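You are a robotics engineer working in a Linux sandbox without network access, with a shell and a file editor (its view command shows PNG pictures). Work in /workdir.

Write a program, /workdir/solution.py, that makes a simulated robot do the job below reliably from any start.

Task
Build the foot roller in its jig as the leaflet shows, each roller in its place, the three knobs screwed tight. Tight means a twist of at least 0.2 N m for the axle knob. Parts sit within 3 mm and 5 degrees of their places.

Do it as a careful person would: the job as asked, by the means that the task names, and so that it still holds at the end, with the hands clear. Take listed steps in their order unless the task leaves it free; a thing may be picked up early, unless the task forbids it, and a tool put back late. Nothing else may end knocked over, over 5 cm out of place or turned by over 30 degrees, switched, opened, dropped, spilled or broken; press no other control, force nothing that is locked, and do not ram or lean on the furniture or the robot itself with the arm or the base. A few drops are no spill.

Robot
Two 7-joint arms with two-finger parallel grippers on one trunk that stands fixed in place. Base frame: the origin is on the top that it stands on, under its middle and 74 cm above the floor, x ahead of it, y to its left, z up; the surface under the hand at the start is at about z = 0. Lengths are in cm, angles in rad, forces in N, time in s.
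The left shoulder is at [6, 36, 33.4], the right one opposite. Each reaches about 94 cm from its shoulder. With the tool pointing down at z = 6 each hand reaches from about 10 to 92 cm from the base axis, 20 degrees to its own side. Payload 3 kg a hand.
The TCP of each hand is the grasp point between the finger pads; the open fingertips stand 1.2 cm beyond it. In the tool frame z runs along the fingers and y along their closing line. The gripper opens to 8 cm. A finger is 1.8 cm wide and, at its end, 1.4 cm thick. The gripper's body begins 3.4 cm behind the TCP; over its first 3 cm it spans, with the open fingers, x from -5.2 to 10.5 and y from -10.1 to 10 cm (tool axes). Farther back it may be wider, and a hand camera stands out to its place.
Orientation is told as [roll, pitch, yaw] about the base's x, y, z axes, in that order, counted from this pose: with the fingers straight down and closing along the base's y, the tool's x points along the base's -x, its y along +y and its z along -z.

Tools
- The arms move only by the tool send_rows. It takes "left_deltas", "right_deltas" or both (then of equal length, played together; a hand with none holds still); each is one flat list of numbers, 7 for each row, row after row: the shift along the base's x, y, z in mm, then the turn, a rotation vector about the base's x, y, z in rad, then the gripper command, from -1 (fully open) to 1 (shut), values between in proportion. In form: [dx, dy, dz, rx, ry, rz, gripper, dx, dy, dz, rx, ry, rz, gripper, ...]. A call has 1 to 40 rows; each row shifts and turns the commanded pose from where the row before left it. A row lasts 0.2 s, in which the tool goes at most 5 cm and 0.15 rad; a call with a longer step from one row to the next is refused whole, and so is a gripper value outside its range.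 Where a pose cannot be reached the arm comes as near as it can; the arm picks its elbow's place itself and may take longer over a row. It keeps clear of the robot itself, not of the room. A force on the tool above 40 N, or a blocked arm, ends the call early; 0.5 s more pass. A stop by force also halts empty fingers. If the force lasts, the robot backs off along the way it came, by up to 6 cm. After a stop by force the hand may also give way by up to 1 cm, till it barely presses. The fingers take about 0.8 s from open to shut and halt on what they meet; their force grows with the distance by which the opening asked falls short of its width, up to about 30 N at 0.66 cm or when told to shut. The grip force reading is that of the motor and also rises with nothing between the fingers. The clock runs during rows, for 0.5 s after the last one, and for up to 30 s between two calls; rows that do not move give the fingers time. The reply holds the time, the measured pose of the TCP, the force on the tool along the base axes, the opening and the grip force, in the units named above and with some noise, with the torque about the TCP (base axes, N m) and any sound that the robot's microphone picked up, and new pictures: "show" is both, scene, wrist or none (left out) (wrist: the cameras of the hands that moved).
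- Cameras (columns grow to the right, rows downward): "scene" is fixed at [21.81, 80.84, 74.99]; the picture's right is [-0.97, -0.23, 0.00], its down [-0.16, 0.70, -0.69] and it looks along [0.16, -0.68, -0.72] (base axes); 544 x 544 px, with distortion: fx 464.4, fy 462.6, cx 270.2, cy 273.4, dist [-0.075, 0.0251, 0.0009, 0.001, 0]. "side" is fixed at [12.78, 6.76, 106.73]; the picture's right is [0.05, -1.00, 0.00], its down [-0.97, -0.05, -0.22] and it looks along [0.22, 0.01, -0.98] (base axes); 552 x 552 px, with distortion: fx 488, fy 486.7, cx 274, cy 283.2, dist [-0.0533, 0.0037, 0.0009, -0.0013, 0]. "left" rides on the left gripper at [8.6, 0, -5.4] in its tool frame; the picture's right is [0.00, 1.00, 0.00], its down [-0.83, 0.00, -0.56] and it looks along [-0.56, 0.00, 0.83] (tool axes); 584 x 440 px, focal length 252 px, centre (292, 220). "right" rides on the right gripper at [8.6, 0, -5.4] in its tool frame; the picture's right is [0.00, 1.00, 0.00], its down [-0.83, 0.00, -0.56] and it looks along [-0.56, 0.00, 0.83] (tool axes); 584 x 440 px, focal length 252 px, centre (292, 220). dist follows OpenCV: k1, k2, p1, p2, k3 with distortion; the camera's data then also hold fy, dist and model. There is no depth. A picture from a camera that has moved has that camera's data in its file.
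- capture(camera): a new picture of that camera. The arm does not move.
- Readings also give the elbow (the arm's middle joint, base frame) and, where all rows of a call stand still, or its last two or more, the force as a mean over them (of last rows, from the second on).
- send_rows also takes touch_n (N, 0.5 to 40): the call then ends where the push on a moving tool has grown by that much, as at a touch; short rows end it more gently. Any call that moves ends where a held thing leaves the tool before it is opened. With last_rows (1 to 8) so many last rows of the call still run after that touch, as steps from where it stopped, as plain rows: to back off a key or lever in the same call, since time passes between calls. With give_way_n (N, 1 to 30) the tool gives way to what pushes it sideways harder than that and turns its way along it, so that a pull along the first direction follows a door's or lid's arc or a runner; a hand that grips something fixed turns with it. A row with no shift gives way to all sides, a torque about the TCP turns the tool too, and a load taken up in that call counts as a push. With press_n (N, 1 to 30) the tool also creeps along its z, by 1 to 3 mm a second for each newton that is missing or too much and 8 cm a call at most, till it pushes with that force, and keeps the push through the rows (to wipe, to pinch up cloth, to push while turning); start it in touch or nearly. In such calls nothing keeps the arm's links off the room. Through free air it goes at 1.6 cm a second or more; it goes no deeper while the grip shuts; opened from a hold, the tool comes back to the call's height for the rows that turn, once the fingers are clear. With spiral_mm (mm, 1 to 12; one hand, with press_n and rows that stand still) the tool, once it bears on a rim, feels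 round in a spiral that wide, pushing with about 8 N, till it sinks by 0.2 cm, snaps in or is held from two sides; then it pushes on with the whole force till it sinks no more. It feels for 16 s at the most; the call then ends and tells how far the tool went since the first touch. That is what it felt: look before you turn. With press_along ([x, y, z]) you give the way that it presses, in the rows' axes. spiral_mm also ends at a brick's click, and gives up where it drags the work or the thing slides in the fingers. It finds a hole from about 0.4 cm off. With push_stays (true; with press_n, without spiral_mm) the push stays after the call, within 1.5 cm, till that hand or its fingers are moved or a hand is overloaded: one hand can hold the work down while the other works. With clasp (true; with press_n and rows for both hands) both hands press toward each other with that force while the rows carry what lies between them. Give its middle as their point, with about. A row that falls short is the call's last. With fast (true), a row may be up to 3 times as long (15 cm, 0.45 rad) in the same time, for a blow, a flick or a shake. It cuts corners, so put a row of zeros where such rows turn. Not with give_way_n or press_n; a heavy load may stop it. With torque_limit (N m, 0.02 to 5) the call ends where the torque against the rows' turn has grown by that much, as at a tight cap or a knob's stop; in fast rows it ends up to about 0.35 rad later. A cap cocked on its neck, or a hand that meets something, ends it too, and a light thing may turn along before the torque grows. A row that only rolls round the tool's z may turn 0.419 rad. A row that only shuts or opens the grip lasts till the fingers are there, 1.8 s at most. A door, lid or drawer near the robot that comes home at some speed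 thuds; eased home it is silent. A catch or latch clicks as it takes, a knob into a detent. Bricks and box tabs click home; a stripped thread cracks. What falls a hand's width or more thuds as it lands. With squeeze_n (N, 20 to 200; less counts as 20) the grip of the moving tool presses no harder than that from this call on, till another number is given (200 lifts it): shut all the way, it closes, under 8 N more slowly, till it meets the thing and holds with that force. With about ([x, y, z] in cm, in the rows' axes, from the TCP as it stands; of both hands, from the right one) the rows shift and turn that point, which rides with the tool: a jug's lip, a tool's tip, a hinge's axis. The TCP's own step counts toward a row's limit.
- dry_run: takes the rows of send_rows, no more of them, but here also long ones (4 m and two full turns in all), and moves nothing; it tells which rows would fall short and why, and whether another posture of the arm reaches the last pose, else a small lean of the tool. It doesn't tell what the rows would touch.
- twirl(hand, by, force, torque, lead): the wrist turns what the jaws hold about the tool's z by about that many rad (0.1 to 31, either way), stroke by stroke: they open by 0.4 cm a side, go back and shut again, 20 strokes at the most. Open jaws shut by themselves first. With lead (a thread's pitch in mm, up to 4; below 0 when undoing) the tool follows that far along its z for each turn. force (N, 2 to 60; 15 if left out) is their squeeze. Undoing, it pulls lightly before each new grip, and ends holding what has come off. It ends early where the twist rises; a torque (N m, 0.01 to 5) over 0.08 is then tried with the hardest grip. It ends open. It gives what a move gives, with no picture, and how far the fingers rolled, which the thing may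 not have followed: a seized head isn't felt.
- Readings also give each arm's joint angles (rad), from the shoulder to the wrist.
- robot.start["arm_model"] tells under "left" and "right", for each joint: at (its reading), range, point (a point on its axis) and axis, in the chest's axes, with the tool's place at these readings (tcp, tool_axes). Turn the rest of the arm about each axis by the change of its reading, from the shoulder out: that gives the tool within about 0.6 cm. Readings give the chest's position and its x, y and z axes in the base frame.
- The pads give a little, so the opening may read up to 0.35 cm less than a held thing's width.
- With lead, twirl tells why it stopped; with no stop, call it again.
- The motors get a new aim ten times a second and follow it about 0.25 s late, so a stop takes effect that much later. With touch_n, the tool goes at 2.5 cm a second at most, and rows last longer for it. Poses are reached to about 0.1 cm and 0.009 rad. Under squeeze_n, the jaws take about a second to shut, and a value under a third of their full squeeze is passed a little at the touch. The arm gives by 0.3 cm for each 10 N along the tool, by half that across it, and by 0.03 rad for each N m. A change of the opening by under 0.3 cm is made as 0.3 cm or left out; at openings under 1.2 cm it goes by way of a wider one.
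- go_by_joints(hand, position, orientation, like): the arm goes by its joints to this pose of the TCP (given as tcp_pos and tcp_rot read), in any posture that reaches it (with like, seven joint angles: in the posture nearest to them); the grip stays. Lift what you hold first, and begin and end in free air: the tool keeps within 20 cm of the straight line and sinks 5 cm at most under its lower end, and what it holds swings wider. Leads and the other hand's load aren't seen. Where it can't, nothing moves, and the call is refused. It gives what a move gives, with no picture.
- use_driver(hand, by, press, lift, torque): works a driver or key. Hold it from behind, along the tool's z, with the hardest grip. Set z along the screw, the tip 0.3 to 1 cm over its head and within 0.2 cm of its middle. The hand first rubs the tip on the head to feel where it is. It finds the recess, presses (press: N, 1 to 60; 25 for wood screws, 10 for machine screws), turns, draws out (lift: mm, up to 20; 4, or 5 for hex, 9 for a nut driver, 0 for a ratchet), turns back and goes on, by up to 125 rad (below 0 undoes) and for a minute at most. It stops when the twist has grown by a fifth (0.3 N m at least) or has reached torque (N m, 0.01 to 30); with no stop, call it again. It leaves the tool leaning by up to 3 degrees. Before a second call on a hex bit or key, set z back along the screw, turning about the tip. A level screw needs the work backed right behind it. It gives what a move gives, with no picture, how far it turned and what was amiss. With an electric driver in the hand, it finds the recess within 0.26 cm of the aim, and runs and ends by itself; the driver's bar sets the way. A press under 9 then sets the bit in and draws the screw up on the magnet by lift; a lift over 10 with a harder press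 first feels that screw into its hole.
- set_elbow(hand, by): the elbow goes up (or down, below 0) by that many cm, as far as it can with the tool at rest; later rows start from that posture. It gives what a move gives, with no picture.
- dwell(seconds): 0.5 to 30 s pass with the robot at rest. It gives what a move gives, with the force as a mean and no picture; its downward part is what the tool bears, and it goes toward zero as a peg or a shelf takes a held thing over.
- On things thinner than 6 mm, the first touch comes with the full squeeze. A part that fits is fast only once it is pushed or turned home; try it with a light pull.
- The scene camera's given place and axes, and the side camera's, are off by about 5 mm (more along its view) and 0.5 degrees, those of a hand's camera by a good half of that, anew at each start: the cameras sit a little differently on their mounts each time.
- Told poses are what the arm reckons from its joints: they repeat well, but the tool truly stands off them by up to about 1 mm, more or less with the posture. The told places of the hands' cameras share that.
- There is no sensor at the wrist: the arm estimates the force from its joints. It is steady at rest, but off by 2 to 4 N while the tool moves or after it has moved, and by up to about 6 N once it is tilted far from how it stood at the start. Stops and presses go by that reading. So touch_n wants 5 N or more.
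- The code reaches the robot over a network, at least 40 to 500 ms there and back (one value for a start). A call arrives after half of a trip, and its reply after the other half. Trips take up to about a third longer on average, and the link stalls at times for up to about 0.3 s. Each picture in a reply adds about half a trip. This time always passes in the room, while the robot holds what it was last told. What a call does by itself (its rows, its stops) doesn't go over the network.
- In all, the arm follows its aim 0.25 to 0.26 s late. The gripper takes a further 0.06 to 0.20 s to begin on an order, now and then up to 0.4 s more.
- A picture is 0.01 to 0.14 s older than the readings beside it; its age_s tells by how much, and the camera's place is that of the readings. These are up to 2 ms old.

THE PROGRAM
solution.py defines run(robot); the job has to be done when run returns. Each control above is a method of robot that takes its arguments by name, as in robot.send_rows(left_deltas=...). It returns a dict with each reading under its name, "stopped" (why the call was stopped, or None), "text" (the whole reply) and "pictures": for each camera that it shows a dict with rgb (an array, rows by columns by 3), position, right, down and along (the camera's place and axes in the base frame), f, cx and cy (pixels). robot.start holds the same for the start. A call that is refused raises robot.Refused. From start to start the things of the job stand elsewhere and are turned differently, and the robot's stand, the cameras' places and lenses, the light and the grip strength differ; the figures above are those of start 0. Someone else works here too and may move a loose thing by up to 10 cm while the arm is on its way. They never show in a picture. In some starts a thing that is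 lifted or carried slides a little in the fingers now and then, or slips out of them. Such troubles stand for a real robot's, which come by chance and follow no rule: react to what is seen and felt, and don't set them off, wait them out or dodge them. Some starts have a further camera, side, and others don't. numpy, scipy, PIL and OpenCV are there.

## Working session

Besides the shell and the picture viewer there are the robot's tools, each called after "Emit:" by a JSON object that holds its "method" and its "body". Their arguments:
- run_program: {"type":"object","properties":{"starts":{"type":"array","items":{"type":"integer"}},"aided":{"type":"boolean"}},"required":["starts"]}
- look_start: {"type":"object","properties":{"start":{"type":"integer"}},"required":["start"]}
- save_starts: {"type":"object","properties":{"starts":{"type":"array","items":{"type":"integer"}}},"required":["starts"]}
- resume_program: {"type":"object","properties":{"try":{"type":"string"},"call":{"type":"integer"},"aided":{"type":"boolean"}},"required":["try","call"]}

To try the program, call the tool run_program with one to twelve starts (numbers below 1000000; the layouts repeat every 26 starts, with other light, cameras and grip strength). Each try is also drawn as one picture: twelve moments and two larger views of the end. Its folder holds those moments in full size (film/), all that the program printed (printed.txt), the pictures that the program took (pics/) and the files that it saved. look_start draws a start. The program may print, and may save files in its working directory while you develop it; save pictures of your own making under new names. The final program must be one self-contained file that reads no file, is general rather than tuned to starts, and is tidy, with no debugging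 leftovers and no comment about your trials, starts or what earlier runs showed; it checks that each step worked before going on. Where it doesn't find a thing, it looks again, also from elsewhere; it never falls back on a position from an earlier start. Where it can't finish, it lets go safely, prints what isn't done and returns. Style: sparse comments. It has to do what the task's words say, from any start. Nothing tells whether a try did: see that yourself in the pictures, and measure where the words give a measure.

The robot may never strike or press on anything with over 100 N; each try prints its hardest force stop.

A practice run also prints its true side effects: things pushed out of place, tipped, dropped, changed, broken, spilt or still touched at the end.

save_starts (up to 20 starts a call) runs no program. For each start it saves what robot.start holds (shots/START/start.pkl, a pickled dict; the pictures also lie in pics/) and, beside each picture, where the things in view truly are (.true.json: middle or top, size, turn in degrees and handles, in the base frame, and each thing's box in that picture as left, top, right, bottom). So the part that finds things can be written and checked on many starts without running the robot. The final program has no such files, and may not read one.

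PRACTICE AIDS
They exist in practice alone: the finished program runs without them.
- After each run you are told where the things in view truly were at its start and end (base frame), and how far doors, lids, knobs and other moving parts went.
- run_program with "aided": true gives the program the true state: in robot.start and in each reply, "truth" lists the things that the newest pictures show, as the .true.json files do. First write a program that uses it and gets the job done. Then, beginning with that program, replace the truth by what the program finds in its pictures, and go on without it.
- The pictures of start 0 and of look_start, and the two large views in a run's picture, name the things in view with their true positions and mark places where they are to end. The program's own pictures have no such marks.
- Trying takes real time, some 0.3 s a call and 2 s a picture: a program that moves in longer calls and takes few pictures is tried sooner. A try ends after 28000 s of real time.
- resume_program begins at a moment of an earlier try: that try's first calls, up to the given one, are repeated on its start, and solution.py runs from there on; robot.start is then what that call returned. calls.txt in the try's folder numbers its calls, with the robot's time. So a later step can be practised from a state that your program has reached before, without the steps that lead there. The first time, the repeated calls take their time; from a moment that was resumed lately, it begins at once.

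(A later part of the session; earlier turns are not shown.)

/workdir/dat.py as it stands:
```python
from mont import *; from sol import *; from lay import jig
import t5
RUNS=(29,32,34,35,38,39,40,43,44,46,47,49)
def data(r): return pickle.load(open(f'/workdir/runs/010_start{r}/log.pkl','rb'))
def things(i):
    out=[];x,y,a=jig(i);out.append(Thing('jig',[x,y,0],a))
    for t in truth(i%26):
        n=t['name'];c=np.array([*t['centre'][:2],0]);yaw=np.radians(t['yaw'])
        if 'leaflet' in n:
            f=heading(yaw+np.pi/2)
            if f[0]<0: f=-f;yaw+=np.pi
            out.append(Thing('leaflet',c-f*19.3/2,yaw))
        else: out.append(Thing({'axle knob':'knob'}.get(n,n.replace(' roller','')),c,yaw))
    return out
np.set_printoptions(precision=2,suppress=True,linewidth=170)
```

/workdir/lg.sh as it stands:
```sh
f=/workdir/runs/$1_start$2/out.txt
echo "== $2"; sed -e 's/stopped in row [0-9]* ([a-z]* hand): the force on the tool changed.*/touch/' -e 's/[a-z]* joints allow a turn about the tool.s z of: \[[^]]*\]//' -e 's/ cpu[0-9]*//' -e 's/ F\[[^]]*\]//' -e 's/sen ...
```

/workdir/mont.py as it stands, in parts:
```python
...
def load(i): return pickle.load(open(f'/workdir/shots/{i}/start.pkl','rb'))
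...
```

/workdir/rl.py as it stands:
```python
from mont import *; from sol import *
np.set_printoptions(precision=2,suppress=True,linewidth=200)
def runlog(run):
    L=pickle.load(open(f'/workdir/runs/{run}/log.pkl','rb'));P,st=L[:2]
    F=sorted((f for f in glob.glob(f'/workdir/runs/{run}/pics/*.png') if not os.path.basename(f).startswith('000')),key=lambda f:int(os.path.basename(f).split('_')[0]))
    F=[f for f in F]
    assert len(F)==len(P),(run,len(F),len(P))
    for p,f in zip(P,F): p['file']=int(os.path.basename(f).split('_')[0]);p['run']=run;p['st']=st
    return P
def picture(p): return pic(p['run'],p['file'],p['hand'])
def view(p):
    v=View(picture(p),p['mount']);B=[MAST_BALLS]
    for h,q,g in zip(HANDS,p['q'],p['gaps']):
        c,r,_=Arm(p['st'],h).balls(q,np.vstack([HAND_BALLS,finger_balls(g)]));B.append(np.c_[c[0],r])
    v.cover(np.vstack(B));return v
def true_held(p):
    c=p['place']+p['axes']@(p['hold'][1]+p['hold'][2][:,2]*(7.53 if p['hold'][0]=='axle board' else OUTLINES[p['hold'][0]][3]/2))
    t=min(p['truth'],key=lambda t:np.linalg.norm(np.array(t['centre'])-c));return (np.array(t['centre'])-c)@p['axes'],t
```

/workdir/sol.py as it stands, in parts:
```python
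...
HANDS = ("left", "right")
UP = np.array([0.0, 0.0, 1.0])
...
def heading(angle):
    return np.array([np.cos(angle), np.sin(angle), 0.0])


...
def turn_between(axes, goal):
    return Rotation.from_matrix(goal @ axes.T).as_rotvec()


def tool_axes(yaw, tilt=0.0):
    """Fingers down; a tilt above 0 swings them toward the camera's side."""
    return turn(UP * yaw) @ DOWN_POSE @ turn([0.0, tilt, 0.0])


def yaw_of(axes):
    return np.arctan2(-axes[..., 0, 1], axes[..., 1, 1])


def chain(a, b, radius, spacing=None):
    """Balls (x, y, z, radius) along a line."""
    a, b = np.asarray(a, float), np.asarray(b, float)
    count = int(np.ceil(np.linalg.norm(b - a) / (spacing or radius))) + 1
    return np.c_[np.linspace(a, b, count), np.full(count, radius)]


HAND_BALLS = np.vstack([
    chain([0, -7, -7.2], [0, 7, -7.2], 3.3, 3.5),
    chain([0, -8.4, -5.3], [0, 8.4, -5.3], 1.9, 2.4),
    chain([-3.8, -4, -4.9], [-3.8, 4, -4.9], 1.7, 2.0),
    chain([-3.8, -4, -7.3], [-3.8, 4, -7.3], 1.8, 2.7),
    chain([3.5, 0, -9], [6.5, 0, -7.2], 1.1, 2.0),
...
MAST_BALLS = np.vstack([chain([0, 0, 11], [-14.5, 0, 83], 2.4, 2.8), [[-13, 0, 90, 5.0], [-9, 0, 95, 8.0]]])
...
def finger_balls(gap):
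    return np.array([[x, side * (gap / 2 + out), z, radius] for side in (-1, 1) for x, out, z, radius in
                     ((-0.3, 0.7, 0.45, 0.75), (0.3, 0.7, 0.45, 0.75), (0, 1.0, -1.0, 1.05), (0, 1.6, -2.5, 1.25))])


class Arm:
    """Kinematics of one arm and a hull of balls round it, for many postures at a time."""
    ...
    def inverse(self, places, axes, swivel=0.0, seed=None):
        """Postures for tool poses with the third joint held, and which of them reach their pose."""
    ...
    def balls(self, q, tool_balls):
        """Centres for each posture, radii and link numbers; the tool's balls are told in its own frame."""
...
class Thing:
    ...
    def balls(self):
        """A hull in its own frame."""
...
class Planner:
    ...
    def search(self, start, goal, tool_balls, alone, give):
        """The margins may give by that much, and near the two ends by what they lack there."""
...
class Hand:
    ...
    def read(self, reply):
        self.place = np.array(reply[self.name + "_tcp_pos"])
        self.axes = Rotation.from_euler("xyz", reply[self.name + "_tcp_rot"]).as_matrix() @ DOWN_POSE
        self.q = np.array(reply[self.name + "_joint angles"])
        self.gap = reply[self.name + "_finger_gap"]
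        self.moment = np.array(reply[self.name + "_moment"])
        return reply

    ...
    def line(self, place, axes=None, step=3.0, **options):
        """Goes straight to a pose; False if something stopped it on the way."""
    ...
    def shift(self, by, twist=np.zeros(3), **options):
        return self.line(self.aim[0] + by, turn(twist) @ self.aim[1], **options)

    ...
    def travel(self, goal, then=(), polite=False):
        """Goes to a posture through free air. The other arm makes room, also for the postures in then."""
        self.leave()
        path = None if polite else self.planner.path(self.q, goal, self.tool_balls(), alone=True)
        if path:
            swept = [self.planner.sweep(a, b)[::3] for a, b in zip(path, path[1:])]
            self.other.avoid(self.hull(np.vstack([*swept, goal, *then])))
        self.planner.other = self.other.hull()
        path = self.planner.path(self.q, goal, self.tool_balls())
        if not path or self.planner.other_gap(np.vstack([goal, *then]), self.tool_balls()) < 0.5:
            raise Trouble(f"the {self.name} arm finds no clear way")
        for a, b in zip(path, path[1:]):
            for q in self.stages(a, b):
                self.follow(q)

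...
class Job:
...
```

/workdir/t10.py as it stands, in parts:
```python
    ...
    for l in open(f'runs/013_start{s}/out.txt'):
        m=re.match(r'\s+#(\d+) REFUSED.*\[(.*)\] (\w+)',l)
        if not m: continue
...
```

```bash
cd /workdir && grep -r -h -i -E "robot's|other arm|itself" runs/*/out.txt runs/*/printed.txt 2>/dev/null | sed 's/[0-9.-]\+/N/g' | cut -c1-330 | sort | uniq -c | sort -rn | head -20; grep -l -r "dry_run" runs/*/calls.txt | head
```

```text
      2 other base [ N  N    N] [ N  N    N] N N left hand would fall short: row N, N, N, N, N, N, N, N, N, N, N, N, N, N, N, N, N, N, N, N, N, N, N, N, N, N, N, N, N, N, N, N, N, N, N, N, N, N (row N: the arm would meet the other arm; short by N cm and N rad; no clear posture reaches the last pose from here)
      1 {'stopped': None, 'text': "left hand would fall short: row N, N, N, N, N, N, N, N (row N: the arm would meet the robot's body; short by N cm and N rad; another posture of the arm reaches the last pose)", 'left hand would fall short': "row N, N, N, N, N, N, N, N (row N: the arm would meet the robot's body; short by N cm and N rad
      1 {'stopped': None, 'text': "left hand would fall short: row N (row N: the arm would meet the robot's body; short by N cm and N rad; no clear posture reaches the last pose from here; it does with the tool turned by [N, N, N] rad about the base axes)", 'left hand would fall short': "row N (row N: the arm would meet the robot's body
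      1 {'stopped': None, 'text': "left hand would fall short: row N (row N: the arm would meet the robot's body; short by N cm and N rad; no clear posture reaches the last pose from here)", 'left hand would fall short': "row N (row N: the arm would meet the robot's body; short by N cm and N rad; no clear posture reaches the last pose f
      1 poleN [N  N N] [N  N N] N N left hand would fall short: row N, N, N, N, N, N, N, N, N, N, N, N, N, N, N, N, N (row N: the arm would meet the robot's body; short by N cm and N rad; no clear posture reaches the last pose from here)
      1 pole [N  N N] [N  N N] N N left hand would fall short: row N, N, N, N, N, N, N, N, N, N, N, N, N, N, N, N, N, N, N, N, N, N, N, N, N, N, N, N (row N: the arm would meet the robot's body; short by N cm and N rad; no clear posture reaches the last pose from here)
      1 own [N N N] [N N N] N N left hand would fall short: row N, N, N, N, N, N, N, N, N, N (row N: the arm would meet the robot's body; short by N cm and N rad; no clear posture reaches the last pose from here)
      1 own [N  N   N] [N  N   N] N N left hand would fall short: row N, N, N, N, N, N, N, N, N, N, N, N, N, N, N, N, N, N, N (row N: the arm would meet the robot's body; short by N cm and N rad; no clear posture reaches the last pose from here)
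      1 own [N  N   N] [N  N   N] N N left hand would fall short: row N, N, N, N, N, N, N, N, N, N, N, N, N, N (row N: the arm would meet the robot's body; short by N cm and N rad; no clear posture reaches the last pose from here)
      1 own [N  N   N] [N  N   N] N N left hand would fall short: row N, N, N, N, N, N, N, N, N, N, N, N (row N: the arm would meet the robot's body; short by N cm and N rad; no clear posture reaches the last pose from here)
      1 other col [  N N  N] [  N N  N] N N left hand would fall short: row N, N, N, N, N, N, N, N, N, N, N, N, N, N, N, N, N, N, N, N, N, N, N, N, N, N, N, N, N, N, N, N, N, N, N, N, N (row N: the arm would meet the robot's body; short by N cm and N rad; no clear posture reaches the last pose from here)
      1 other base [  N  N    N] [  N  N    N] N N left hand would fall short: row N, N, N, N, N, N, N, N, N, N, N, N, N, N, N, N, N, N, N, N, N, N, N, N, N (row N: the arm would meet the other arm; short by N cm and N rad; no clear posture reaches the last pose from here)
      1 bracket side [  N  N    N] [N  N  N] N N left hand would fall short: row N, N, N, N, N, N, N, N, N, N, N, N, N, N, N, N, N, N, N, N, N, N, N, N, N, N, N, N, N, N, N, N, N, N, N, N, N (row N: the arm would meet the other arm; short by N cm and N rad; no clear posture reaches the last pose from here)
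      1 bracket [N   N   N] [N  N  N] N N left hand would fall short: row N, N, N, N, N, N, N, N, N, N, N, N, N, N, N, N, N, N, N, N, N, N, N, N, N, N, N, N, N, N, N, N, N, N, N, N, N, N (row N: the arm would meet the robot's body; short by N cm and N rad; no clear posture reaches the last pose from here; it does with the tool turned by
      1 bracket [N   N   N] [N  N  N] N N left hand would fall short: row N, N, N, N, N, N, N, N, N, N, N (row N: the arm would meet the robot's body; short by N cm and N rad; no clear posture reaches the last pose from here)
runs/003_start0/calls.txt
runs/008_start0/calls.txt
```

```bash
cd /workdir && cat > e14.py <<'E'

import pickle,sys,time
def run(robot):
    sys.stdout=open('out.txt','w',1)
    job=Job(robot);L,R=job.hands
    for h in job.hands: h.shift(UP*max(0,37-h.place[2]))
    R.line(np.array([38,-62,40.]),tool_axes(-0.6))
    L.line(np.array([36,5,34.]),tool_axes(-0.8))
    out=[]
    def probe(tag,a,b,axes):
        first=[*(10*(a-L.aim[0])),*turn_between(L.aim[1],axes),-1]
        rows=[float(v) for v in first+[*(10*(b-a)/39),0,0,0,-1]*39]
        t=time.time()
        try: r=robot.dry_run(left_deltas=rows)['text']
        except robot.Refused as e: r='REFUSED '+str(e)
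        out.append((tag,a,b,axes,r,L.q,R.q));print(tag,a,b,round(yaw_of(axes),2),round(time.time()-t,1),r[:400])
    for z in (3,12,21,30):
        for yaw in np.array([-2.6,-2.0,-1.4,-0.8,-0.2,0.4,1.0]):
            for ang in (0.5,1.2):
                c=np.array([6,-36,z]);probe('other',c+30*heading(ang),c+10.5*heading(ang),tool_axes(yaw))
            for ang in (-0.9,0,0.6):
                c=np.array([0,0,z]);probe('trunk',c+23*heading(ang),c+3.5*heading(ang),tool_axes(yaw))
    pickle.dump((out,{k:v for k,v in robot.start.items() if k!='pictures'}),open('probe.pkl','wb'))
E
cat sol.py e14.py > solution.py
```

```text
(no output)
```

Emit:
{"method": "run_program", "body": {"starts": [0]}}

```text
start 0: the program ran to its end; ended at 47 s after 144 calls; force stops 1, the hardest at 40 N; side effects: none; picture: runs/014_start0/film.png
truly, at the start (base frame, cm): axle board middle [33.8, 34.6, 7.5], turned -173.0 degrees; side board middle [34.3, 48.4, 0.8], turned 15.0 degrees; fluted roller middle [24.9, -8.1, 1.8], turned 139.0 degrees; studded roller middle [36.6, -26.4, 1.8], turned 96.0 degrees; fluted roller middle [19.8, -28.3, 1.8], turned 54.0 degrees; studded roller middle [37.7, -4.0, 1.8], turned 166.0 degrees; ridged roller middle [46.9, 1.3, 1.8], turned -2.0 degrees; studded roller middle [24.3, 6.3, 1.8], turned 34.0 degrees; fluted roller middle [11.4, 15.0, 1.8], turned 180.0 degrees; studded roller middle [48.5, 8.2, 1.8], turned 161.0 degrees; fluted roller middle [11.5, -14.3, 1.8], turned 163.0 degrees; axle knob middle [15.6, 0.1, 0.9], turned -144.0 degrees; axle knob middle [21.0, 16.7, 0.9], turned -109.0 degrees; axle knob middle [35.9, 2.2, 0.9], turned 163.0 degrees; foot roller leaflet middle [65.6, 17.6,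 13.3], turned -93.0 degrees
truly, at the end (base frame, cm): axle board middle [33.8, 34.6, 7.5], turned -173.0 degrees; side board middle [34.3, 48.4, 0.8], turned 15.0 degrees; fluted roller middle [24.9, -8.1, 1.8], turned 139.0 degrees; studded roller middle [36.6, -26.4, 1.8], turned 96.0 degrees; fluted roller middle [19.8, -28.3, 1.8], turned 54.0 degrees; studded roller middle [37.7, -4.0, 1.8], turned 166.0 degrees; ridged roller middle [46.9, 1.3, 1.8], turned -2.0 degrees; studded roller middle [24.3, 6.3, 1.8], turned 34.0 degrees; fluted roller middle [11.4, 15.0, 1.8], turned 180.0 degrees; studded roller middle [48.5, 8.2, 1.8], turned 161.0 degrees; fluted roller middle [11.5, -14.3, 1.8], turned 163.0 degrees; axle knob middle [15.6, 0.1, 0.9], turned -144.0 degrees; axle knob middle [21.0, 16.7, 0.9], turned -109.0 degrees; axle knob middle [35.9, 2.2, 0.9], turned 163.0 degrees; foot roller leaflet middle [65.6, 17.6, 13.3], turned -93.0 degrees
```

```bash
cd /workdir && head -5 runs/014_start0/calls.txt; sed -e 's/row [0-9, ]* (row/(row/' runs/014_start0/out.txt | cut -c1-200 | head -30; python - <<'E'
import pickle,numpy as np
o,st=pickle.load(open('/workdir/runs/014_start0/probe.pkl','rb'));print(o[0][5:])
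E
```

```text
1 1.2 s send_rows
2 3.0 s send_rows
3 6.7 s send_rows
4 10.1 s send_rows
5 10.3 s dry_run
other [ 32.32747686 -21.61723384   3.        ] [ 15.2146169  -30.96603184   3.        ] -2.6 0.5 left hand would fall short: (row 30: the arm would meet the robot's body; short by 0.3 cm and 0.0 rad; 
other [16.87073263 -8.03882742  3.        ] [  9.80475642 -26.2135896    3.        ] -2.6 0.5 left hand would fall short: (row 28: the arm would meet the robot's body; short by 0.6 cm and 0.0 rad; no 
trunk [ 14.29702927 -18.01651892   3.        ] [ 2.17563489 -2.74164418  3.        ] -2.6 0.5 left hand would fall short: (row 21: the arm would meet the robot's body; short by 0.5 cm and 0.0 rad; no 
trunk [23.  0.  3.] [3.5 0.  3. ] -2.6 0.5 left hand would fall short: (row 31: the arm would meet the robot's body; short by 0.4 cm and 0.0 rad; no clear posture reaches the last pose from here)
trunk [18.98271914 12.98677689  3.        ] [2.88867465 1.97624866 3.        ] -2.6 0.7 left hand would fall short: (row 15: the arm would meet the robot's body; short by 0.7 cm and 0.0 rad; no clear 
other [ 32.32747686 -21.61723384   3.        ] [ 15.2146169  -30.96603184   3.        ] -2.0 0.6 left hand would fall short: (row 31: the arm would meet the robot's body; short by 0.4 cm and 0.0 rad; 
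other [16.87073263 -8.03882742  3.        ] [  9.80475642 -26.2135896    3.        ] -2.0 0.5 left hand would fall short: (row 30: the arm would meet the other arm; short by 0.4 cm and 0.0 rad; no cle
trunk [ 14.29702927 -18.01651892   3.        ] [ 2.17563489 -2.74164418  3.        ] -2.0 0.8 left hand would fall short: (row 25: the arm would meet the robot's body; short by 0.3 cm and 0.0 rad; no 
trunk [23.  0.  3.] [3.5 0.  3. ] -2.0 0.5 left hand would fall short: (row 24: the arm would meet the robot's body; short by 0.5 cm and 0.0 rad; no clear posture reaches the last pose from here)
trunk [18.98271914 12.98677689  3.        ] [2.88867465 1.97624866 3.        ] -2.0 0.5 left hand would fall short: (row 15: the arm would meet the robot's body; short by 0.7 cm and 0.0 rad; no clear 
other [ 32.32747686 -21.61723384   3.        ] [ 15.2146169  -30.96603184   3.        ] -1.4 0.5 left hand would fall short: (row 21: the arm would meet the robot's body; short by 0.3 cm and 0.0 rad; 
other [16.87073263 -8.03882742  3.        ] [  9.80475642 -26.2135896    3.        ] -1.4 0.5 left hand would fall short: (row 30: the arm would meet the other arm; short by 0.4 cm and 0.0 rad; no cle
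trunk [ 14.29702927 -18.01651892   3.        ] [ 2.17563489 -2.74164418  3.        ] -1.4 0.5 left hand would fall short: (row 28: the arm would meet the robot's body; short by 0.3 cm and 0.0 rad; no 
trunk [23.  0.  3.] [3.5 0.  3. ] -1.4 0.6 left hand would fall short: (row 21: the arm would meet the robot's body; short by 0.6 cm and 0.0 rad; no clear posture reaches the last pose from here)
trunk [18.98271914 12.98677689  3.        ] [2.88867465 1.97624866 3.        ] -1.4 0.5 left hand would fall short: (row 15: the arm would meet the robot's body; short by 0.7 cm and 0.0 rad; no clear 
other [ 32.32747686 -21.61723384   3.        ] [ 15.2146169  -30.96603184   3.        ] -0.8 0.6 left hand would fall short: (row 21: the arm would meet the robot's body; short by 0.5 cm and 0.0 rad; 
other [16.87073263 -8.03882742  3.        ] [  9.80475642 -26.2135896    3.        ] -0.8 0.5 left hand would fall short: (row 22: the arm would meet the robot's body; short by 0.3 cm and 0.0 rad; no 
trunk [ 14.29702927 -18.01651892   3.        ] [ 2.17563489 -2.74164418  3.        ] -0.8 0.6 left hand would fall short: (row 1: the arm would meet the robot's body; short by 0.5 cm and 0.0 rad; no c
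trunk [23.  0.  3.] [3.5 0.  3. ] -0.8 0.5 left hand would fall short: (row 30: the arm would meet the robot's body; short by 0.8 cm and 0.0 rad; no clear posture reaches the last pose from here)
trunk [18.98271914 12.98677689  3.        ] [2.88867465 1.97624866 3.        ] -0.8 0.5 left hand would fall short: (row 15: the arm would meet the robot's body; short by 0.7 cm and 0.0 rad; no clear 
other [ 32.32747686 -21.61723384   3.        ] [ 15.2146169  -30.96603184   3.        ] -0.2 0.5 left hand would fall short: (row 27: the arm would meet the robot's body; short by 0.7 cm and 0.0 rad; 
other [16.87073263 -8.03882742  3.        ] [  9.80475642 -26.2135896    3.        ] -0.2 0.5 left hand would fall short: (row 21: the arm would meet the robot's body; short by 0.8 cm and 0.0 rad; no 
trunk [ 14.29702927 -18.01651892   3.        ] [ 2.17563489 -2.74164418  3.        ] -0.2 0.5 left hand would fall short: (row 1: the arm would meet the robot's body; short by 1.2 cm and 0.017 rad; no
trunk [23.  0.  3.] [3.5 0.  3. ] -0.2 0.6 left hand would fall short: (row 21: the arm would meet the robot's body; short by 0.8 cm and 0.0 rad; no clear posture reaches the last pose from here)
trunk [18.98271914 12.98677689  3.        ] [2.88867465 1.97624866 3.        ] -0.2 0.5 left hand would fall short: (row 15: the arm would meet the robot's body; short by 0.7 cm and 0.0 rad; no clear 
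other [ 32.32747686 -21.61723384   3.        ] [ 15.2146169  -30.96603184   3.        ] 0.4 0.6 left hand would fall short: (row 19: the arm would meet the robot's body; short by 0.5 cm and 0.0 rad; n
other [16.87073263 -8.03882742  3.        ] [  9.80475642 -26.2135896    3.        ] 0.4 0.8 left hand would fall short: (row 28: the arm would meet the robot's body; short by 0.8 cm and 0.0 rad; no c
trunk [ 14.29702927 -18.01651892   3.        ] [ 2.17563489 -2.74164418  3.        ] 0.4 0.7 left hand would fall short: (row 14: the arm would meet the robot's body; short by 0.3 cm and 0.0 rad; no c
trunk [23.  0.  3.] [3.5 0.  3. ] 0.4 0.6 left hand would fall short: (row 25: the arm would meet the robot's body; short by 0.7 cm and 0.0 rad; no clear posture reaches the last pose from here)
trunk [18.98271914 12.98677689  3.        ] [2.88867465 1.97624866 3.        ] 0.4 0.5 left hand would fall short: (row 15: the arm would meet the robot's body; short by 0.5 cm and 0.0 rad; no clear p
(array([ 0.415, -0.384,  0.363,  2.426,  0.15 ,  1.077, -0.119]), array([-0.096, -0.548, -0.284,  2.424, -0.157,  1.25 ,  0.187]))
```

View /workdir/runs/014_start0/film.png

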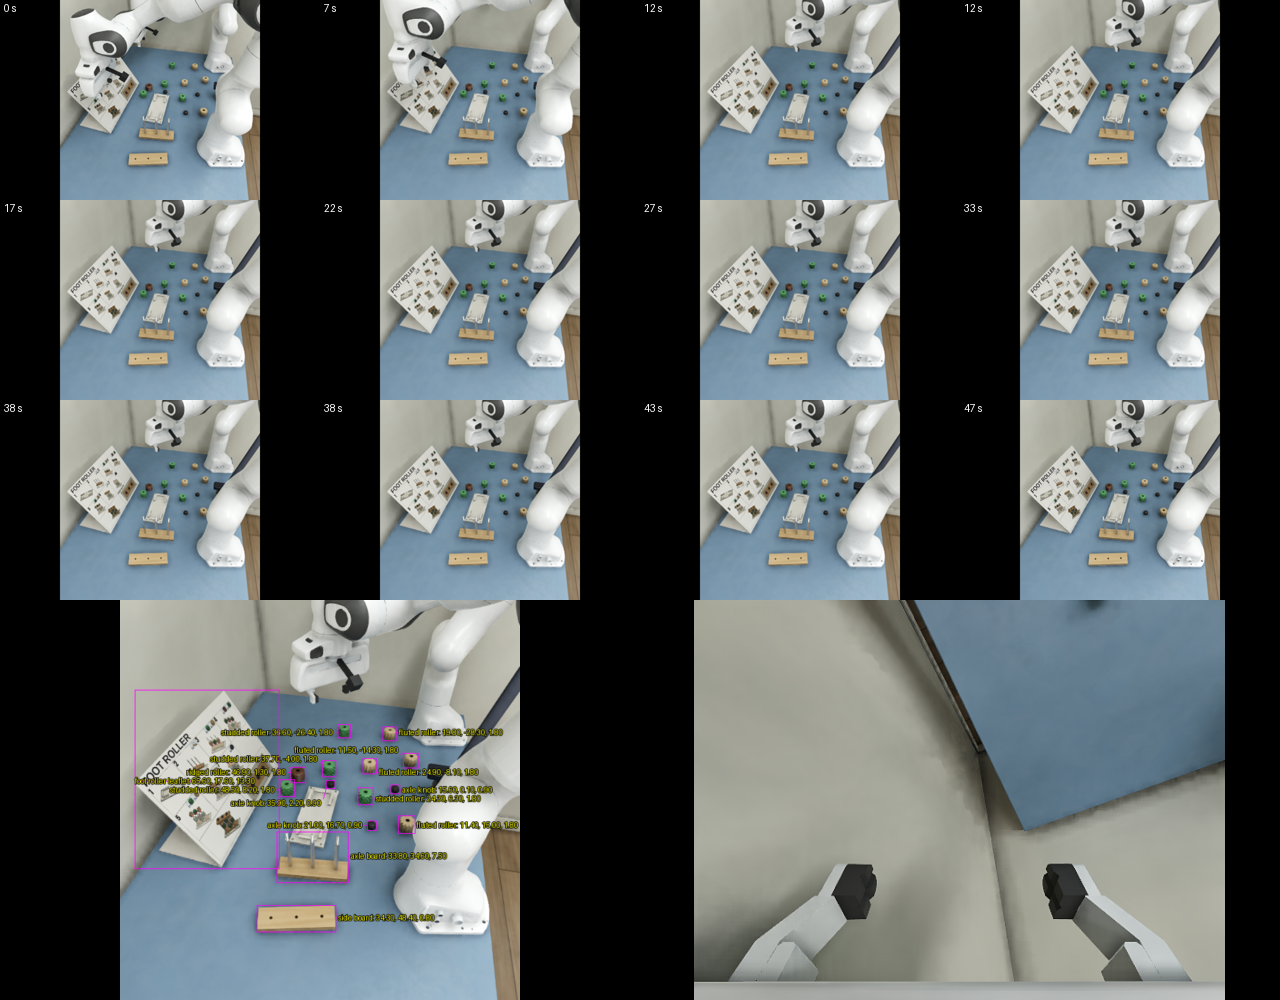

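```bash
cd /workdir && cat > t11.py <<'E'
from rl import *
import re
o,st=pickle.load(open('/workdir/runs/014_start0/probe.pkl','rb'))
A=[Arm(st,h) for h in HANDS];tb=np.vstack([HAND_BALLS,finger_balls(8)])
c,r,l=A[1].balls(o[0][6],tb);ob=np.c_[c[0],r];ol=l
rows=[]
for tag,a,b,ax,txt,ql,qr in o:
    m=re.search(r'row ([0-9, ]+) \(row (\d+): (.*?); short by ([0-9.]+) cm and [0-9.]+ rad; ?(.*)\)',txt)
    if not m: print(tag,a,b,txt[:100]);continue
    k=int(m[2]);d=(b-a)/np.linalg.norm(b-a);p=a+(b-a)*(k-1)/39-d*float(m[4])
    H=p+tb[:,:3]@ax.T
    W=np.vstack([np.c_[H,tb[:,3]],chain(p+UP*12,p+UP*24,4.9)])
    dm=cdist(W[:,:3],MAST_BALLS[:,:3])-W[:,3:]-MAST_BALLS[:,3]
    do=cdist(W[:,:3],ob[:,:3])-W[:,3:]-ob[:,3];j=do.min(0).argmin()
    rows.append((tag,p,ax,m[3],k))
    print(tag,p,f'yaw {yaw_of(ax):.1f} k{k}',m[3][20:],'|',m[5][:10],f'mast {dm.min():.1f} other {do.min():.1f} l{ol[j]} r0 {np.hypot(*p[:2]):.1f} rb {np.hypot(*(p[:2]-[6,-36])):.1f}')
E
python t11.py > v/p.txt; grep ^other v/p.txt | cut -c6-; grep ^trunk v/p.txt | cut -c6- | sed 's/other.*r0/r0/;s/rb.*//;s/he robot.s //' | awk 'NR%3==2'
```

```text
 [ 19.87 -28.43   3.  ] yaw -2.6 k30 he robot's body | no clear p mast 22.0 other 2.8 l0 r0 34.7 rb 15.8
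 [ 12.2  -20.06   3.  ] yaw -2.6 k28 he robot's body | no clear p mast 10.8 other 1.5 l1 r0 23.5 rb 17.1
 [ 19.51 -28.62   3.  ] yaw -2.0 k31 he robot's body | no clear p mast 23.2 other 0.8 l0 r0 34.6 rb 15.4
 [ 11.76 -21.18   3.  ] yaw -2.0 k30 he other arm | no clear p mast 13.4 other 0.5 l1 r0 24.2 rb 15.9
 [ 23.81 -26.27   3.  ] yaw -1.4 k21 he robot's body | no clear p mast 23.5 other 3.1 l0 r0 35.5 rb 20.3
 [ 11.76 -21.18   3.  ] yaw -1.4 k30 he other arm | no clear p mast 11.4 other 0.5 l1 r0 24.2 rb 15.9
 [ 23.99 -26.17   3.  ] yaw -0.8 k21 he robot's body | no clear p mast 22.2 other 3.1 l0 r0 35.5 rb 20.5
 [ 13.17 -17.55   3.  ] yaw -0.8 k22 he robot's body | no clear p mast 8.7 other 3.0 l0 r0 21.9 rb 19.8
 [ 21.53 -27.51   3.  ] yaw -0.2 k27 he robot's body | no clear p mast 23.8 other 2.0 l0 r0 34.9 rb 17.7
 [ 13.54 -16.61   3.  ] yaw -0.2 k21 he robot's body | no clear p mast 10.6 other 3.2 l0 r0 21.4 rb 20.8
 [ 24.87 -25.69   3.  ] yaw 0.4 k19 he robot's body | no clear p mast 23.6 other 3.0 l0 r0 35.8 rb 21.5
 [ 12.27 -19.88   3.  ] yaw 0.4 k28 he robot's body | no clear p mast 10.8 other 1.7 l1 r0 23.4 rb 17.3
 [ 23.46 -26.46   3.  ] yaw 1.0 k22 he other arm | no clear p mast 23.0 other 2.7 l0 r0 35.4 rb 19.9
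 [ 13.75 -16.05   3.  ] yaw 1.0 k19 he robot's body | no clear p mast 8.9 other 3.0 l0 r0 21.1 rb 21.4
 [ 19.16 -28.81  12.  ] yaw -2.6 k32 he other arm | no clear p mast 22.5 other 1.4 l1 r0 34.6 rb 15.0
 [ 12.85 -18.38  12.  ] yaw -2.6 k24 he other arm | no clear p mast 10.5 other 1.6 l1 r0 22.4 rb 18.9
 [ 19.6  -28.57  12.  ] yaw -2.0 k31 he other arm | no clear p mast 23.8 other 1.9 l1 r0 34.6 rb 15.5
 [ 12.85 -18.38  12.  ] yaw -2.0 k24 he other arm | no clear p mast 11.8 other 1.6 l1 r0 22.4 rb 18.9
 [ 21.62 -27.47  12.  ] yaw -1.4 k26 he other arm | no clear p mast 23.3 other 1.9 l0 r0 35.0 rb 17.8
 [ 12.85 -18.38  12.  ] yaw -1.4 k24 he other arm | no clear p mast 10.8 other 1.6 l1 r0 22.4 rb 18.9
 [ 21.71 -27.42  12.  ] yaw -0.8 k26 he other arm | no clear p mast 22.2 other 1.8 l0 r0 35.0 rb 17.9
 [ 12.81 -18.48  12.  ] yaw -0.8 k24 he other arm | no clear p mast 9.8 other 1.5 l1 r0 22.5 rb 18.8
 [ 19.95 -28.38  12.  ] yaw -0.2 k30 he other arm | no clear p mast 24.3 other 2.0 l0 r0 34.7 rb 15.9
 [ 12.81 -18.48  12.  ] yaw -0.2 k24 he other arm | no clear p mast 12.4 other 1.5 l1 r0 22.5 rb 18.8
 [ 22.15 -27.18  12.  ] yaw 0.4 k25 he other arm | no clear p mast 23.4 other 1.4 l0 r0 35.1 rb 18.4
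 [ 12.81 -18.48  12.  ] yaw 0.4 k24 he other arm | no clear p mast 10.8 other 1.5 l1 r0 22.5 rb 18.8
 [ 26.97 -24.54  12.  ] yaw 1.0 k14 he other arm | no clear p mast 24.5 other 8.0 l0 r0 36.5 rb 23.9
 [ 12.78 -18.57  12.  ] yaw 1.0 k25 he other arm | no clear p mast 11.3 other 1.4 l1 r0 22.5 rb 18.7
 [ 18.2  -29.34  21.  ] yaw -2.6 k34 he other arm | no clear p mast 23.4 other 0.1 l1 r0 34.5 rb 13.9
 [ 12.92 -18.2   21.  ] yaw -2.6 k24 he other arm | no clear p mast 11.6 other 1.2 l1 r0 22.3 rb 19.1
 [ 20.83 -27.9   21.  ] yaw -2.0 k28 he other arm | no clear p mast 24.9 other 0.8 l1 r0 34.8 rb 16.9
 [ 12.85 -18.38  21.  ] yaw -2.0 k24 he other arm | no clear p mast 12.6 other 1.6 l1 r0 22.4 rb 18.9
 [ 22.94 -26.75  21.  ] yaw -1.4 k24 he other arm | no clear p mast 25.1 other 1.3 l1 r0 35.2 rb 19.3
 [ 12.88 -18.29  21.  ] yaw -1.4 k24 he other arm | no clear p mast 12.2 other 0.9 l1 r0 22.4 rb 19.0
 [ 20.74 -27.95  21.  ] yaw -0.8 k29 he other arm | no clear p mast 23.2 other 1.0 l0 r0 34.8 rb 16.8
 [ 14.55 -14.    21.  ] yaw -0.8 k15 he other arm | no clear p mast 9.0 other 2.6 l1 r0 20.2 rb 23.6
 [ 19.6  -28.57  21.  ] yaw -0.2 k31 he other arm | no clear p mast 25.1 other -0.4 l1 r0 34.6 rb 15.5
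 [ 14.26 -14.75  21.  ] yaw -0.2 k17 he other arm | no clear p mast 10.6 other 1.7 l1 r0 20.5 rb 22.8
 [ 20.66 -27.99  21.  ] yaw 0.4 k29 he other arm | no clear p mast 24.2 other -0.3 l0 r0 34.8 rb 16.7
 [ 12.85 -18.38  21.  ] yaw 0.4 k24 he other arm | no clear p mast 12.1 other 1.3 l1 r0 22.4 rb 18.9
 [ 25.83 -25.16  21.  ] yaw 1.0 k17 he other arm | no clear p mast 25.4 other 6.7 l0 r0 36.1 rb 22.6
 [ 13.46 -16.8   21.  ] yaw 1.0 k21 he other arm | no clear p mast 11.1 other 0.1 l1 r0 21.5 rb 20.6
 [ 18.64 -29.1   30.  ] yaw -2.6 k33 he other arm | no clear p mast 24.6 other -0.9 l1 r0 34.6 rb 14.4
 [ 13.21 -17.45  30.  ] yaw -2.6 k22 he other arm | no clear p mast 12.7 other 0.7 l1 r0 21.9 rb 19.9
 [ 22.15 -27.18  30.  ] yaw -2.0 k25 he other arm | no clear p mast 26.1 other 1.6 l1 r0 35.1 rb 18.4
 [ 13.21 -17.45  30.  ] yaw -2.0 k22 he other arm | no clear p mast 13.0 other 2.1 l1 r0 21.9 rb 19.9
 [ 23.46 -26.46  30.  ] yaw -1.4 k22 he other arm | no clear p mast 26.8 other 0.7 l1 r0 35.4 rb 19.9
 [ 13.28 -17.27  30.  ] yaw -1.4 k22 he other arm | no clear p mast 13.5 other 0.7 l1 r0 21.8 rb 20.1
 [ 21.53 -27.51  30.  ] yaw -0.8 k27 he other arm | no clear p mast 24.5 other 1.3 l1 r0 34.9 rb 17.7
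 [ 14.91 -13.07  30.  ] yaw -0.8 k13 he other arm | no clear p mast 10.3 other 2.8 l1 r0 19.8 rb 24.6
 [ 23.64 -26.36  30.  ] yaw -0.2 k22 he other arm | no clear p mast 26.5 other 1.1 l1 r0 35.4 rb 20.1
 [ 14.81 -13.35  30.  ] yaw -0.2 k13 he other arm | no clear p mast 11.1 other 2.2 l1 r0 19.9 rb 24.3
 [ 23.64 -26.36  30.  ] yaw 0.4 k22 he other arm | no clear p mast 26.7 other 0.5 l1 r0 35.4 rb 20.1
 [ 14.01 -15.4   30.  ] yaw 0.4 k18 he other arm | no clear p mast 12.8 other 1.9 l1 r0 20.8 rb 22.1
 [ 21.36 -27.61  30.  ] yaw 1.0 k27 he other arm | no clear p mast 25.5 other 1.6 l1 r0 34.9 rb 17.5
 [ 15.17 -12.42  30.  ] yaw 1.0 k11 he other arm | no clear p mast 10.7 other 2.1 l1 r0 19.6 rb 25.3
 [8.4 0.  3. ] yaw -2.6 k31 body | no clear p mast -0.7 r0 8.4 
 [12.  0.  3.] yaw -2.0 k24 body | no clear p mast 0.7 r0 12.0 
 [13.6  0.   3. ] yaw -1.4 k21 body | no clear p mast 1.2 r0 13.6 
 [9.3 0.  3. ] yaw -0.8 k30 body | no clear p mast 0.8 r0 9.3 
 [13.8  0.   3. ] yaw -0.2 k21 body | no clear p mast 1.0 r0 13.8 
 [11.7  0.   3. ] yaw 0.4 k25 body | no clear p mast 0.3 r0 11.7 
 [14.  0.  3.] yaw 1.0 k20 body | no clear p mast 3.3 r0 14.0 
 [ 5.4  0.  12. ] yaw -2.6 k37 body | no clear p mast -2.1 r0 5.4 
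 [ 7.8  0.  12. ] yaw -2.0 k32 body | no clear p mast -1.5 r0 7.8 
 [10.6  0.  12. ] yaw -1.4 k27 body | no clear p mast -0.5 r0 10.6 
 [ 4.1  0.  12. ] yaw -0.8 k40 body | no clear p mast -1.7 r0 4.1 
 [10.7  0.  12. ] yaw -0.2 k27 body | no clear p mast -1.1 r0 10.7 
 [ 7.  0. 12.] yaw 0.4 k34 body | no clear p mast -1.6 r0 7.0 
 [12.3  0.  12. ] yaw 1.0 k23 body | no clear p mast 3.2 r0 12.3 
 [23.  0. 21.] [ 3.5  0.  21. ] every row is in reach
 [ 5.8  0.  21. ] yaw -2.0 k36 body | no clear p mast -1.6 r0 5.8 
 [ 8.6  0.  21. ] yaw -1.4 k31 body | no clear p mast -0.5 r0 8.6 
 [23.  0. 21.] [ 3.5  0.  21. ] every row is in reach
 [ 9.  0. 21.] yaw -0.2 k30 body | no clear p mast -0.9 r0 9.0 
 [ 4.4  0.  21. ] yaw 0.4 k39 body | no clear p mast -1.8 r0 4.4 
 [10.4  0.  21. ] yaw 1.0 k27 body | no clear p mast 3.0 r0 10.4 
 [23.  0. 30.] [ 3.5  0.  30. ] every row is in reach
 [ 3.8  0.  30. ] yaw -2.0 k40 body | no clear p mast -1.6 r0 3.8 
 [ 6.6  0.  30. ] yaw -1.4 k35 body | no clear p mast -0.8 r0 6.6 
 [23.  0. 30.] [ 3.5  0.  30. ] every row is in reach
 [ 6.8  0.  30. ] yaw -0.2 k35 body | no clear p mast -1.4 r0 6.8 
 [23.  0. 30.] [ 3.5  0.  30. ] every row is in reach
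 [ 8.5  0.  30. ] yaw 1.0 k31 body | anr0 8.5 
```

```bash
cd /workdir && cat > t12.py <<'E'
from rl import *
import re
res=[]
for run in sorted(glob.glob('runs/01[123]_start*')):
    try: P,st=pickle.load(open(run+'/log.pkl','rb'))[:2]
    except Exception: continue
    A=[Arm(st,h) for h in HANDS]
    txt=open(run+'/out.txt').read();ref=[int(n) for n in re.findall(r'#(\d+) REFUSED',txt)]
    for p in P:
        k=HANDS.index(p['hand'])
        if p['place'][2]<18: continue
        tb=np.vstack([HAND_BALLS,finger_balls(p['gap'])])
        o=A[1-k].balls(p['q'][1-k],tb);c,r,l=A[k].balls(p['q'][k],tb)
        d=cdist(c[0],o[0][0])-r[:,None]-o[1];i,j=np.unravel_index(d.argmin(),d.shape)
        dm=cdist(c[0],MAST_BALLS[:,:3])-r[:,None]-MAST_BALLS[:,3]
        own=d=d.min()
        oo=(cdist(c[0][l>=5],c[0][l<=1])-r[l>=5,None]-r[l<=1]).min()
        res.append((d,dm.min(),oo,run[5:],p['n'],l[i],o[2][j],any(0<p['n']-n<6 for n in ref),p['q'][k][2],p['place']))
for key in (0,1,2):
    print('key',key)
    for x in [x for x in sorted(res,key=lambda x:x[key]) if not x[7]][:12]: print(np.array(x[:3]),*x[3:])
E
python t12.py
```

```text
key 0
[ 2.3  15.35 37.88] 013_start16 40 5 1 False 0.49 [25.78 39.57 21.59]
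[ 2.96  8.53 42.86] 012_start1 198 6 1 False 0.035 [ 23.84 -36.69  20.65]
[ 3.33  3.73 28.19] 013_start6 52 7 1 False 0.052 [10.83 21.19 21.6 ]
[ 3.41 10.72 31.1 ] 013_start1 90 7 1 False 0.031 [ 13.33 -20.49  20.7 ]
[ 3.98 10.76 30.97] 012_start1 106 7 1 False 0.019 [ 13.46 -20.42  20.69]
[ 4.27 12.21 33.44] 013_start18 141 7 0 False 0.045 [ 15.91 -23.53  20.66]
[ 4.32 10.62 28.92] 013_start19 121 7 1 False 0.049 [ 12.24 -17.37  20.67]
[ 4.42 12.77 32.9 ] 013_start16 243 7 1 False 0.016 [21.26 21.68 22.5 ]
[ 4.44 22.9  28.77] 013_start9 280 7 7 False 0.068 [44.74 -0.34 22.48]
[ 4.65 11.67 32.55] 013_start16 153 7 0 False 0.072 [ 14.77 -22.14  20.71]
[ 4.73  7.53 28.84] 013_start4 285 6 1 False 0.017 [  6.95 -17.71  20.66]
[ 5.1  16.13 38.98] 013_start18 39 7 0 False 0.508 [27.53 34.43 19.51]
key 1
[ 5.31  3.38 24.36] 013_start0 285 7 1 False 0.492 [11.16 15.08 20.73]
[ 5.32  3.4  24.38] 012_start0 170 7 1 False 0.476 [11.32 15.   20.69]
[19.07  3.62 23.42] 013_start1 4 7 3 False 0.016 [ 8.26  3.11 47.93]
[16.46  3.71 23.45] 011_start1 54 7 3 False 0.024 [ 8.3  -3.04 48.01]
[ 3.33  3.73 28.19] 013_start6 52 7 1 False 0.052 [10.83 21.19 21.6 ]
[19.    3.73 23.47] 012_start1 4 7 3 False 0.017 [ 8.34  3.11 47.98]
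[15.21  3.74 23.44] 013_start21 5 7 3 False 0.023 [ 8.32 -3.08 47.98]
[19.1   3.78 23.42] 011_start1 4 7 3 False 0.014 [ 8.33  3.14 48.02]
[10.04  3.8  23.48] 013_start3 6 7 3 False 0.019 [ 8.34 -3.08 48.  ]
[19.45  3.83 23.45] 013_start6 4 7 3 False 0.024 [ 8.35  3.06 47.96]
[12.08  4.76 22.5 ] 013_start21 183 7 1 False 0.34 [15.45 10.09 20.79]
[ 7.95  5.68 41.47] 013_start9 146 7 1 False -0.469 [ 28.69 -39.8   20.16]
key 2
[33.29 22.34 10.33] 013_start19 180 7 7 False -0.503 [ 35.87 -45.    20.72]
[36.95 18.75 10.69] 013_start19 197 3 3 False -0.033 [ 24.12 -59.94  20.14]
[42.19 17.93 12.13] 013_start19 83 3 3 False 0.005 [ 27.11 -59.39  20.75]
[35.44 19.97 12.3 ] 013_start6 110 5 3 False 0.009 [ 29.42 -14.49  20.74]
[27.62 11.4  12.58] 013_start16 188 7 1 False 0.017 [16.61  5.72 20.74]
[13.42 18.17 12.74] 013_start4 44 1 5 False -0.052 [25.3  58.2  21.62]
[22.77 15.65 12.84] 013_start1 132 7 7 False 0.012 [ 25.62 -10.07  20.73]
[33.06 15.58 12.9 ] 012_start1 144 5 1 False 0.021 [ 25.51 -10.02  20.72]
[21.4  22.29 12.92] 013_start9 210 7 7 False 0.007 [ 37.38 -29.8   22.06]
[24.63 22.28 12.96] 013_start9 137 6 7 False -0.017 [ 37.42 -29.9   22.04]
[24.59 22.31 12.97] 013_start9 84 6 7 False 0.023 [ 37.41 -29.92  22.13]
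[22.88 22.73 12.98] 013_start1 229 5 6 False -0.012 [ 33.4  -47.46  20.17]
```

```bash
cd /workdir && sh lg.sh 013 9 230 | tail -32; sh lg.sh 013 16 200 | head -12;  sh lg.sh 013 19 200 | sed -n 8,24p
```

```text
  #397 twirl {'by': 14} [ 37.56 -18.31  17.1 ] gap 0.0 fingers rolled: 0.0 strokes: 0 stopped: the jaws are shut, and hold nothing
  #399 twirl {'by': 14} [ 37.46 -18.35  17.13] gap 0.0 fingers rolled: 0.0 strokes: 0 stopped: the jaws are shut, and hold nothing
  #401 twirl {'by': 14} [ 37.45 -18.36  17.13] gap 0.0 fingers rolled: 0.0 strokes: 0 stopped: the jaws are shut, and hold nothing
  #403 twirl {'by': 14} [ 37.55 -18.32  17.14] gap 0.0 fingers rolled: 0.0 strokes: 0 stopped: the jaws are shut, and hold nothing
Trying again: the knob does not come tight.
#404 t902 pic75 recover the knob does not come tight
#406 t904 pic75 fit knob,1,15.0
#425 t938 pic83 take left knob@[ 54.   -24.16   0.  ] cost9.0 tilt0.45 yaw-2.8
  #432 {'touch_n': 8} [ 52.57 -25.27   4.92] gap 4.79 stopped in row 3 (left hand): the arm was blocked (forearm on something outside); the comm
Trying again: the fingers met something on their way to the knob part.
#432 t948 pic85 recover the fingers met something on their way to the knob part
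#433 t950 pic85 fit knob,1,15.0
#433 t950 pic85 take left knob@[ 54.   -24.16   0.  ] cost8.7 tilt0.45 yaw-2.8
  #440 {'touch_n': 8} [ 52.69 -25.22   4.92] gap 4.79 stopped in row 3 (left hand): the arm was blocked (forearm on something outside); the comm
Trying again: the fingers met something on their way to the knob part.
#440 t956 pic87 recover the fingers met something on their way to the knob part
#441 t958 pic87 fit knob,1,15.0
#441 t958 pic87 take left knob@[ 54.   -24.16   0.  ] cost8.7 tilt0.45 yaw-2.8
  #448 {'touch_n': 8} [ 52.66 -25.29   4.95] gap 4.79 stopped in row 3 (left hand): the arm was blocked (forearm on something outside); the comm
Trying again: the fingers met something on their way to the knob part.
#448 t964 pic89 recover the fingers met something on their way to the knob part
#449 t966 pic89 fit knob,1,15.0
#449 t966 pic89 take left knob@[ 54.   -24.16   0.  ] cost8.7 tilt0.45 yaw-2.8
  #456 {'touch_n': 8} [ 52.72 -25.25   4.98] gap 4.79 stopped in row 3 (left hand): the arm was blocked (forearm on something outside); the comm
Trying again: the fingers met something on their way to the knob part.
#456 t973 pic91 recover the fingers met something on their way to the knob part
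#457 t975 pic91 fit knob,1,15.0
#457 t975 pic91 take left knob@[ 54.   -24.16   0.  ] cost8.7 tilt0.45 yaw-2.8
  #464 {'touch_n': 8} [ 52.6  -25.26   5.03] gap 4.79 stopped in row 3 (left hand): the arm was blocked (forearm on something outside); the comm
Trying again: the fingers met something on their way to the knob part.
Not done, as the fingers met something on their way to the knob part: knob
END 464 981.1 34.418844259
== 16
#0 t0 pic0 survey
  missing set() 15
#14 t29 pic5 calibrate left
  mount [-0.06 -0.16 -2.41] [ 0.24 -0.01 -0.  ] (array([37.48,  5.97,  0.  ]), np.float64(89.89))
#24 t43 pic10 calibrate right
  mount [-2.16  2.57 -1.78] [ 0.14 -0.1  -0.01] (array([37.54,  6.04,  0.  ]), np.float64(90.06))
#36 t66 pic14 make_room
#36 t66 pic14 fit axle board,0,0.8
#36 t66 pic14 take right axle board@[26.53 42.09  0.  ] cost7.2 tilt0.30 yaw1.3
#47 t84 pic16 set_aside right
  #53 {'touch_n': 6} [ 56.04 -39.94  12.94] gap 0.95 touch
#43 t82 pic16 make_room
#43 t82 pic16 fit axle board,0,0.8
#43 t82 pic16 take right axle board@[20.38  7.04  0.  ] cost1.2 tilt0.00 yaw0.5
  #55 pic19 inhand axle board err(tool) [ 0.02 -0.02  0.  ] tilt 0 yaw -90.0 vs -90.0
hold axle board [ 0.02 -0.    0.05  0.   -0.    0.  ] 0.91
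  #58 pic20 inhand axle board err(tool) [ 0.06 -0.01  0.01] tilt 1 yaw -90.0 vs -90.0
hold axle board [ 0.03  0.    0.   -0.    0.   -0.  ] 0.67
  #61 {'touch_n': 6} [ 37.68 -23.98  13.78] gap 0.94 touch
#63 t110 pic20 fit fluted,-1,2.4
#63 t110 pic20 take right fluted@[34.94 -6.44  0.  ] cost0.1 tilt0.00 yaw-0.9
  #75 pic23 inhand fluted roller err(tool) [ 0.07 -0.05 -0.01] tilt 0 yaw 156.0 vs -89.9
#80 t135 pic23 fit studded,0,2.4
#80 t135 pic23 take right studded@[ 27.13 -59.37   0.  ] cost0.1 tilt0.00 yaw-2.8
  #92 pic26 inhand studded roller err(tool) [-0.2  -0.06 -0.06] tilt 0 yaw -131.0 vs -90.0
#97 t162 pic26 fit fluted,1,2.4
#97 t162 pic26 take right fluted@[ 54.9  -67.64   0.  ] cost0.1 tilt0.00 yaw-2.5
  #110 pic29 inhand fluted roller err(tool) [ 0.01 -0.01 -0.05] tilt 0 yaw 126.0 vs 89.8
```

```bash
cd /workdir && cat t8.py | head -40; cat > t13.py <<'E'
from rl import *
P=runlog('013_start9');p=[p for p in P if p['n']<432][-1];st=p['st']
print(p['n'],p['q'],p['place'])
for t in st['truth']:
    if 'leaf' in t['name'] : print(t)
A=Arm(st,'left');q,ok=A.inverse([52.57,-25.27,4.92],p['axes'],seed=p['q'][0]);print(q)
c,r,l=A.balls(q,HAND_BALLS)
print(np.c_[c[0],r,l][(l>=3)&(l<7)])
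E
python t13.py; ls runs/013_start9/film
```

```text
from dat import *
import time
from multiprocessing import Pool
class R:
    class Refused(Exception): pass
def world(i):
    r=R();r.start=load(i);J=Job(r);T=things(i);S=J.scene
    S.jig=T[0];T[0].built=True
    for t in T:
        if t.kind=='leaflet': S.leaflet=t
        else: S.things.append(t)
    f=heading(S.jig.yaw-np.pi/2)
    if f[0]<0:f=-f
    rr=np.array([f[1],-f[0],0]);S.walls=np.array([[*f[:2],f@S.jig.place+41],[*rr[:2],rr@S.jig.place+69]])
    for h in J.hands: h.jig=S.jig
    return J
def one(i):
    t0=time.time();J=world(i);S=J.scene;out=[]
    ab=S.loose('axle board')[0]
    for t in [ab]+S.loose('side board',*ROUND):
        c=J.choose([t])
        if not c or c[2].cost>3: out.append(f'{t.kind}{t.place[:2].round()}:'+(f'{c[0].name[0]} {c[2].cost:.1f} t{np.arccos(-c[2].axes[2,2]):.2f} h{c[2].hover[2]:.0f}' if c else 'NONE'))
        if t is ab:
            S.things.remove(ab)
            for s in STEPS: b=slot(S.jig,s);b.built=True;S.things.append(b)
    return f'{i} {time.time()-t0:.0f}s '+'; '.join(out)
if __name__=='__main__': print('\n'.join(Pool(2).map(one,range(26))))
430 [array([ 0.99,  0.99,  0.  ,  1.28, -0.6 ,  0.84, -1.43]), array([-0.55, -0.38, -0.04,  2.08, -0.02,  1.44, -3.23])] [ 51.85 -24.92   6.13]
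{'name': 'foot roller leaflet', 'centre': [65.5, -30.9, 13.3], 'size': [42.0, 19.3, 26.5], 'yaw': -87.0, 'tilt': 0, 'foot_top_z': [0.0, 26.5]}
[[ 0.99  1.04  0.    1.22 -0.6   0.84 -1.44]]
[[ 18.4    6.54  42.28   6.     3.  ]
 [ 23.25   9.72  42.26   6.     3.  ]
 [ 28.1   12.9   42.25   6.     3.  ]
 [ 28.85   1.19  44.51   6.1    4.  ]
 [ 31.37  -2.67  40.67   6.1    4.  ]
 [ 33.89  -6.53  36.83   6.1    4.  ]
 [ 39.6   -7.7   37.07   4.     5.  ]
 [ 42.03  -9.91  35.15   4.     5.  ]
 [ 44.46 -12.11  33.24   4.     5.  ]
 [ 46.89 -14.32  31.32   4.     5.  ]
 [ 41.85 -19.48  23.83   5.     5.  ]
 [ 45.63 -18.83  25.66   5.     5.  ]
 [ 49.41 -18.18  27.49   5.     5.  ]
 [ 42.65 -28.46  26.54   4.9    6.  ]
 [ 44.3  -27.93  22.94   4.9    6.  ]
 [ 45.95 -27.4   19.33   4.9    6.  ]
 [ 47.61 -26.87  15.73   4.9    6.  ]]
00_0s.png
01_40s.png
02_65s.png
03_99s.png
04_138s.png
05_174s.png
06_250s.png
07_312s.png
08_430s.png
09_763s.png
10_858s.png
11_981s.png
```

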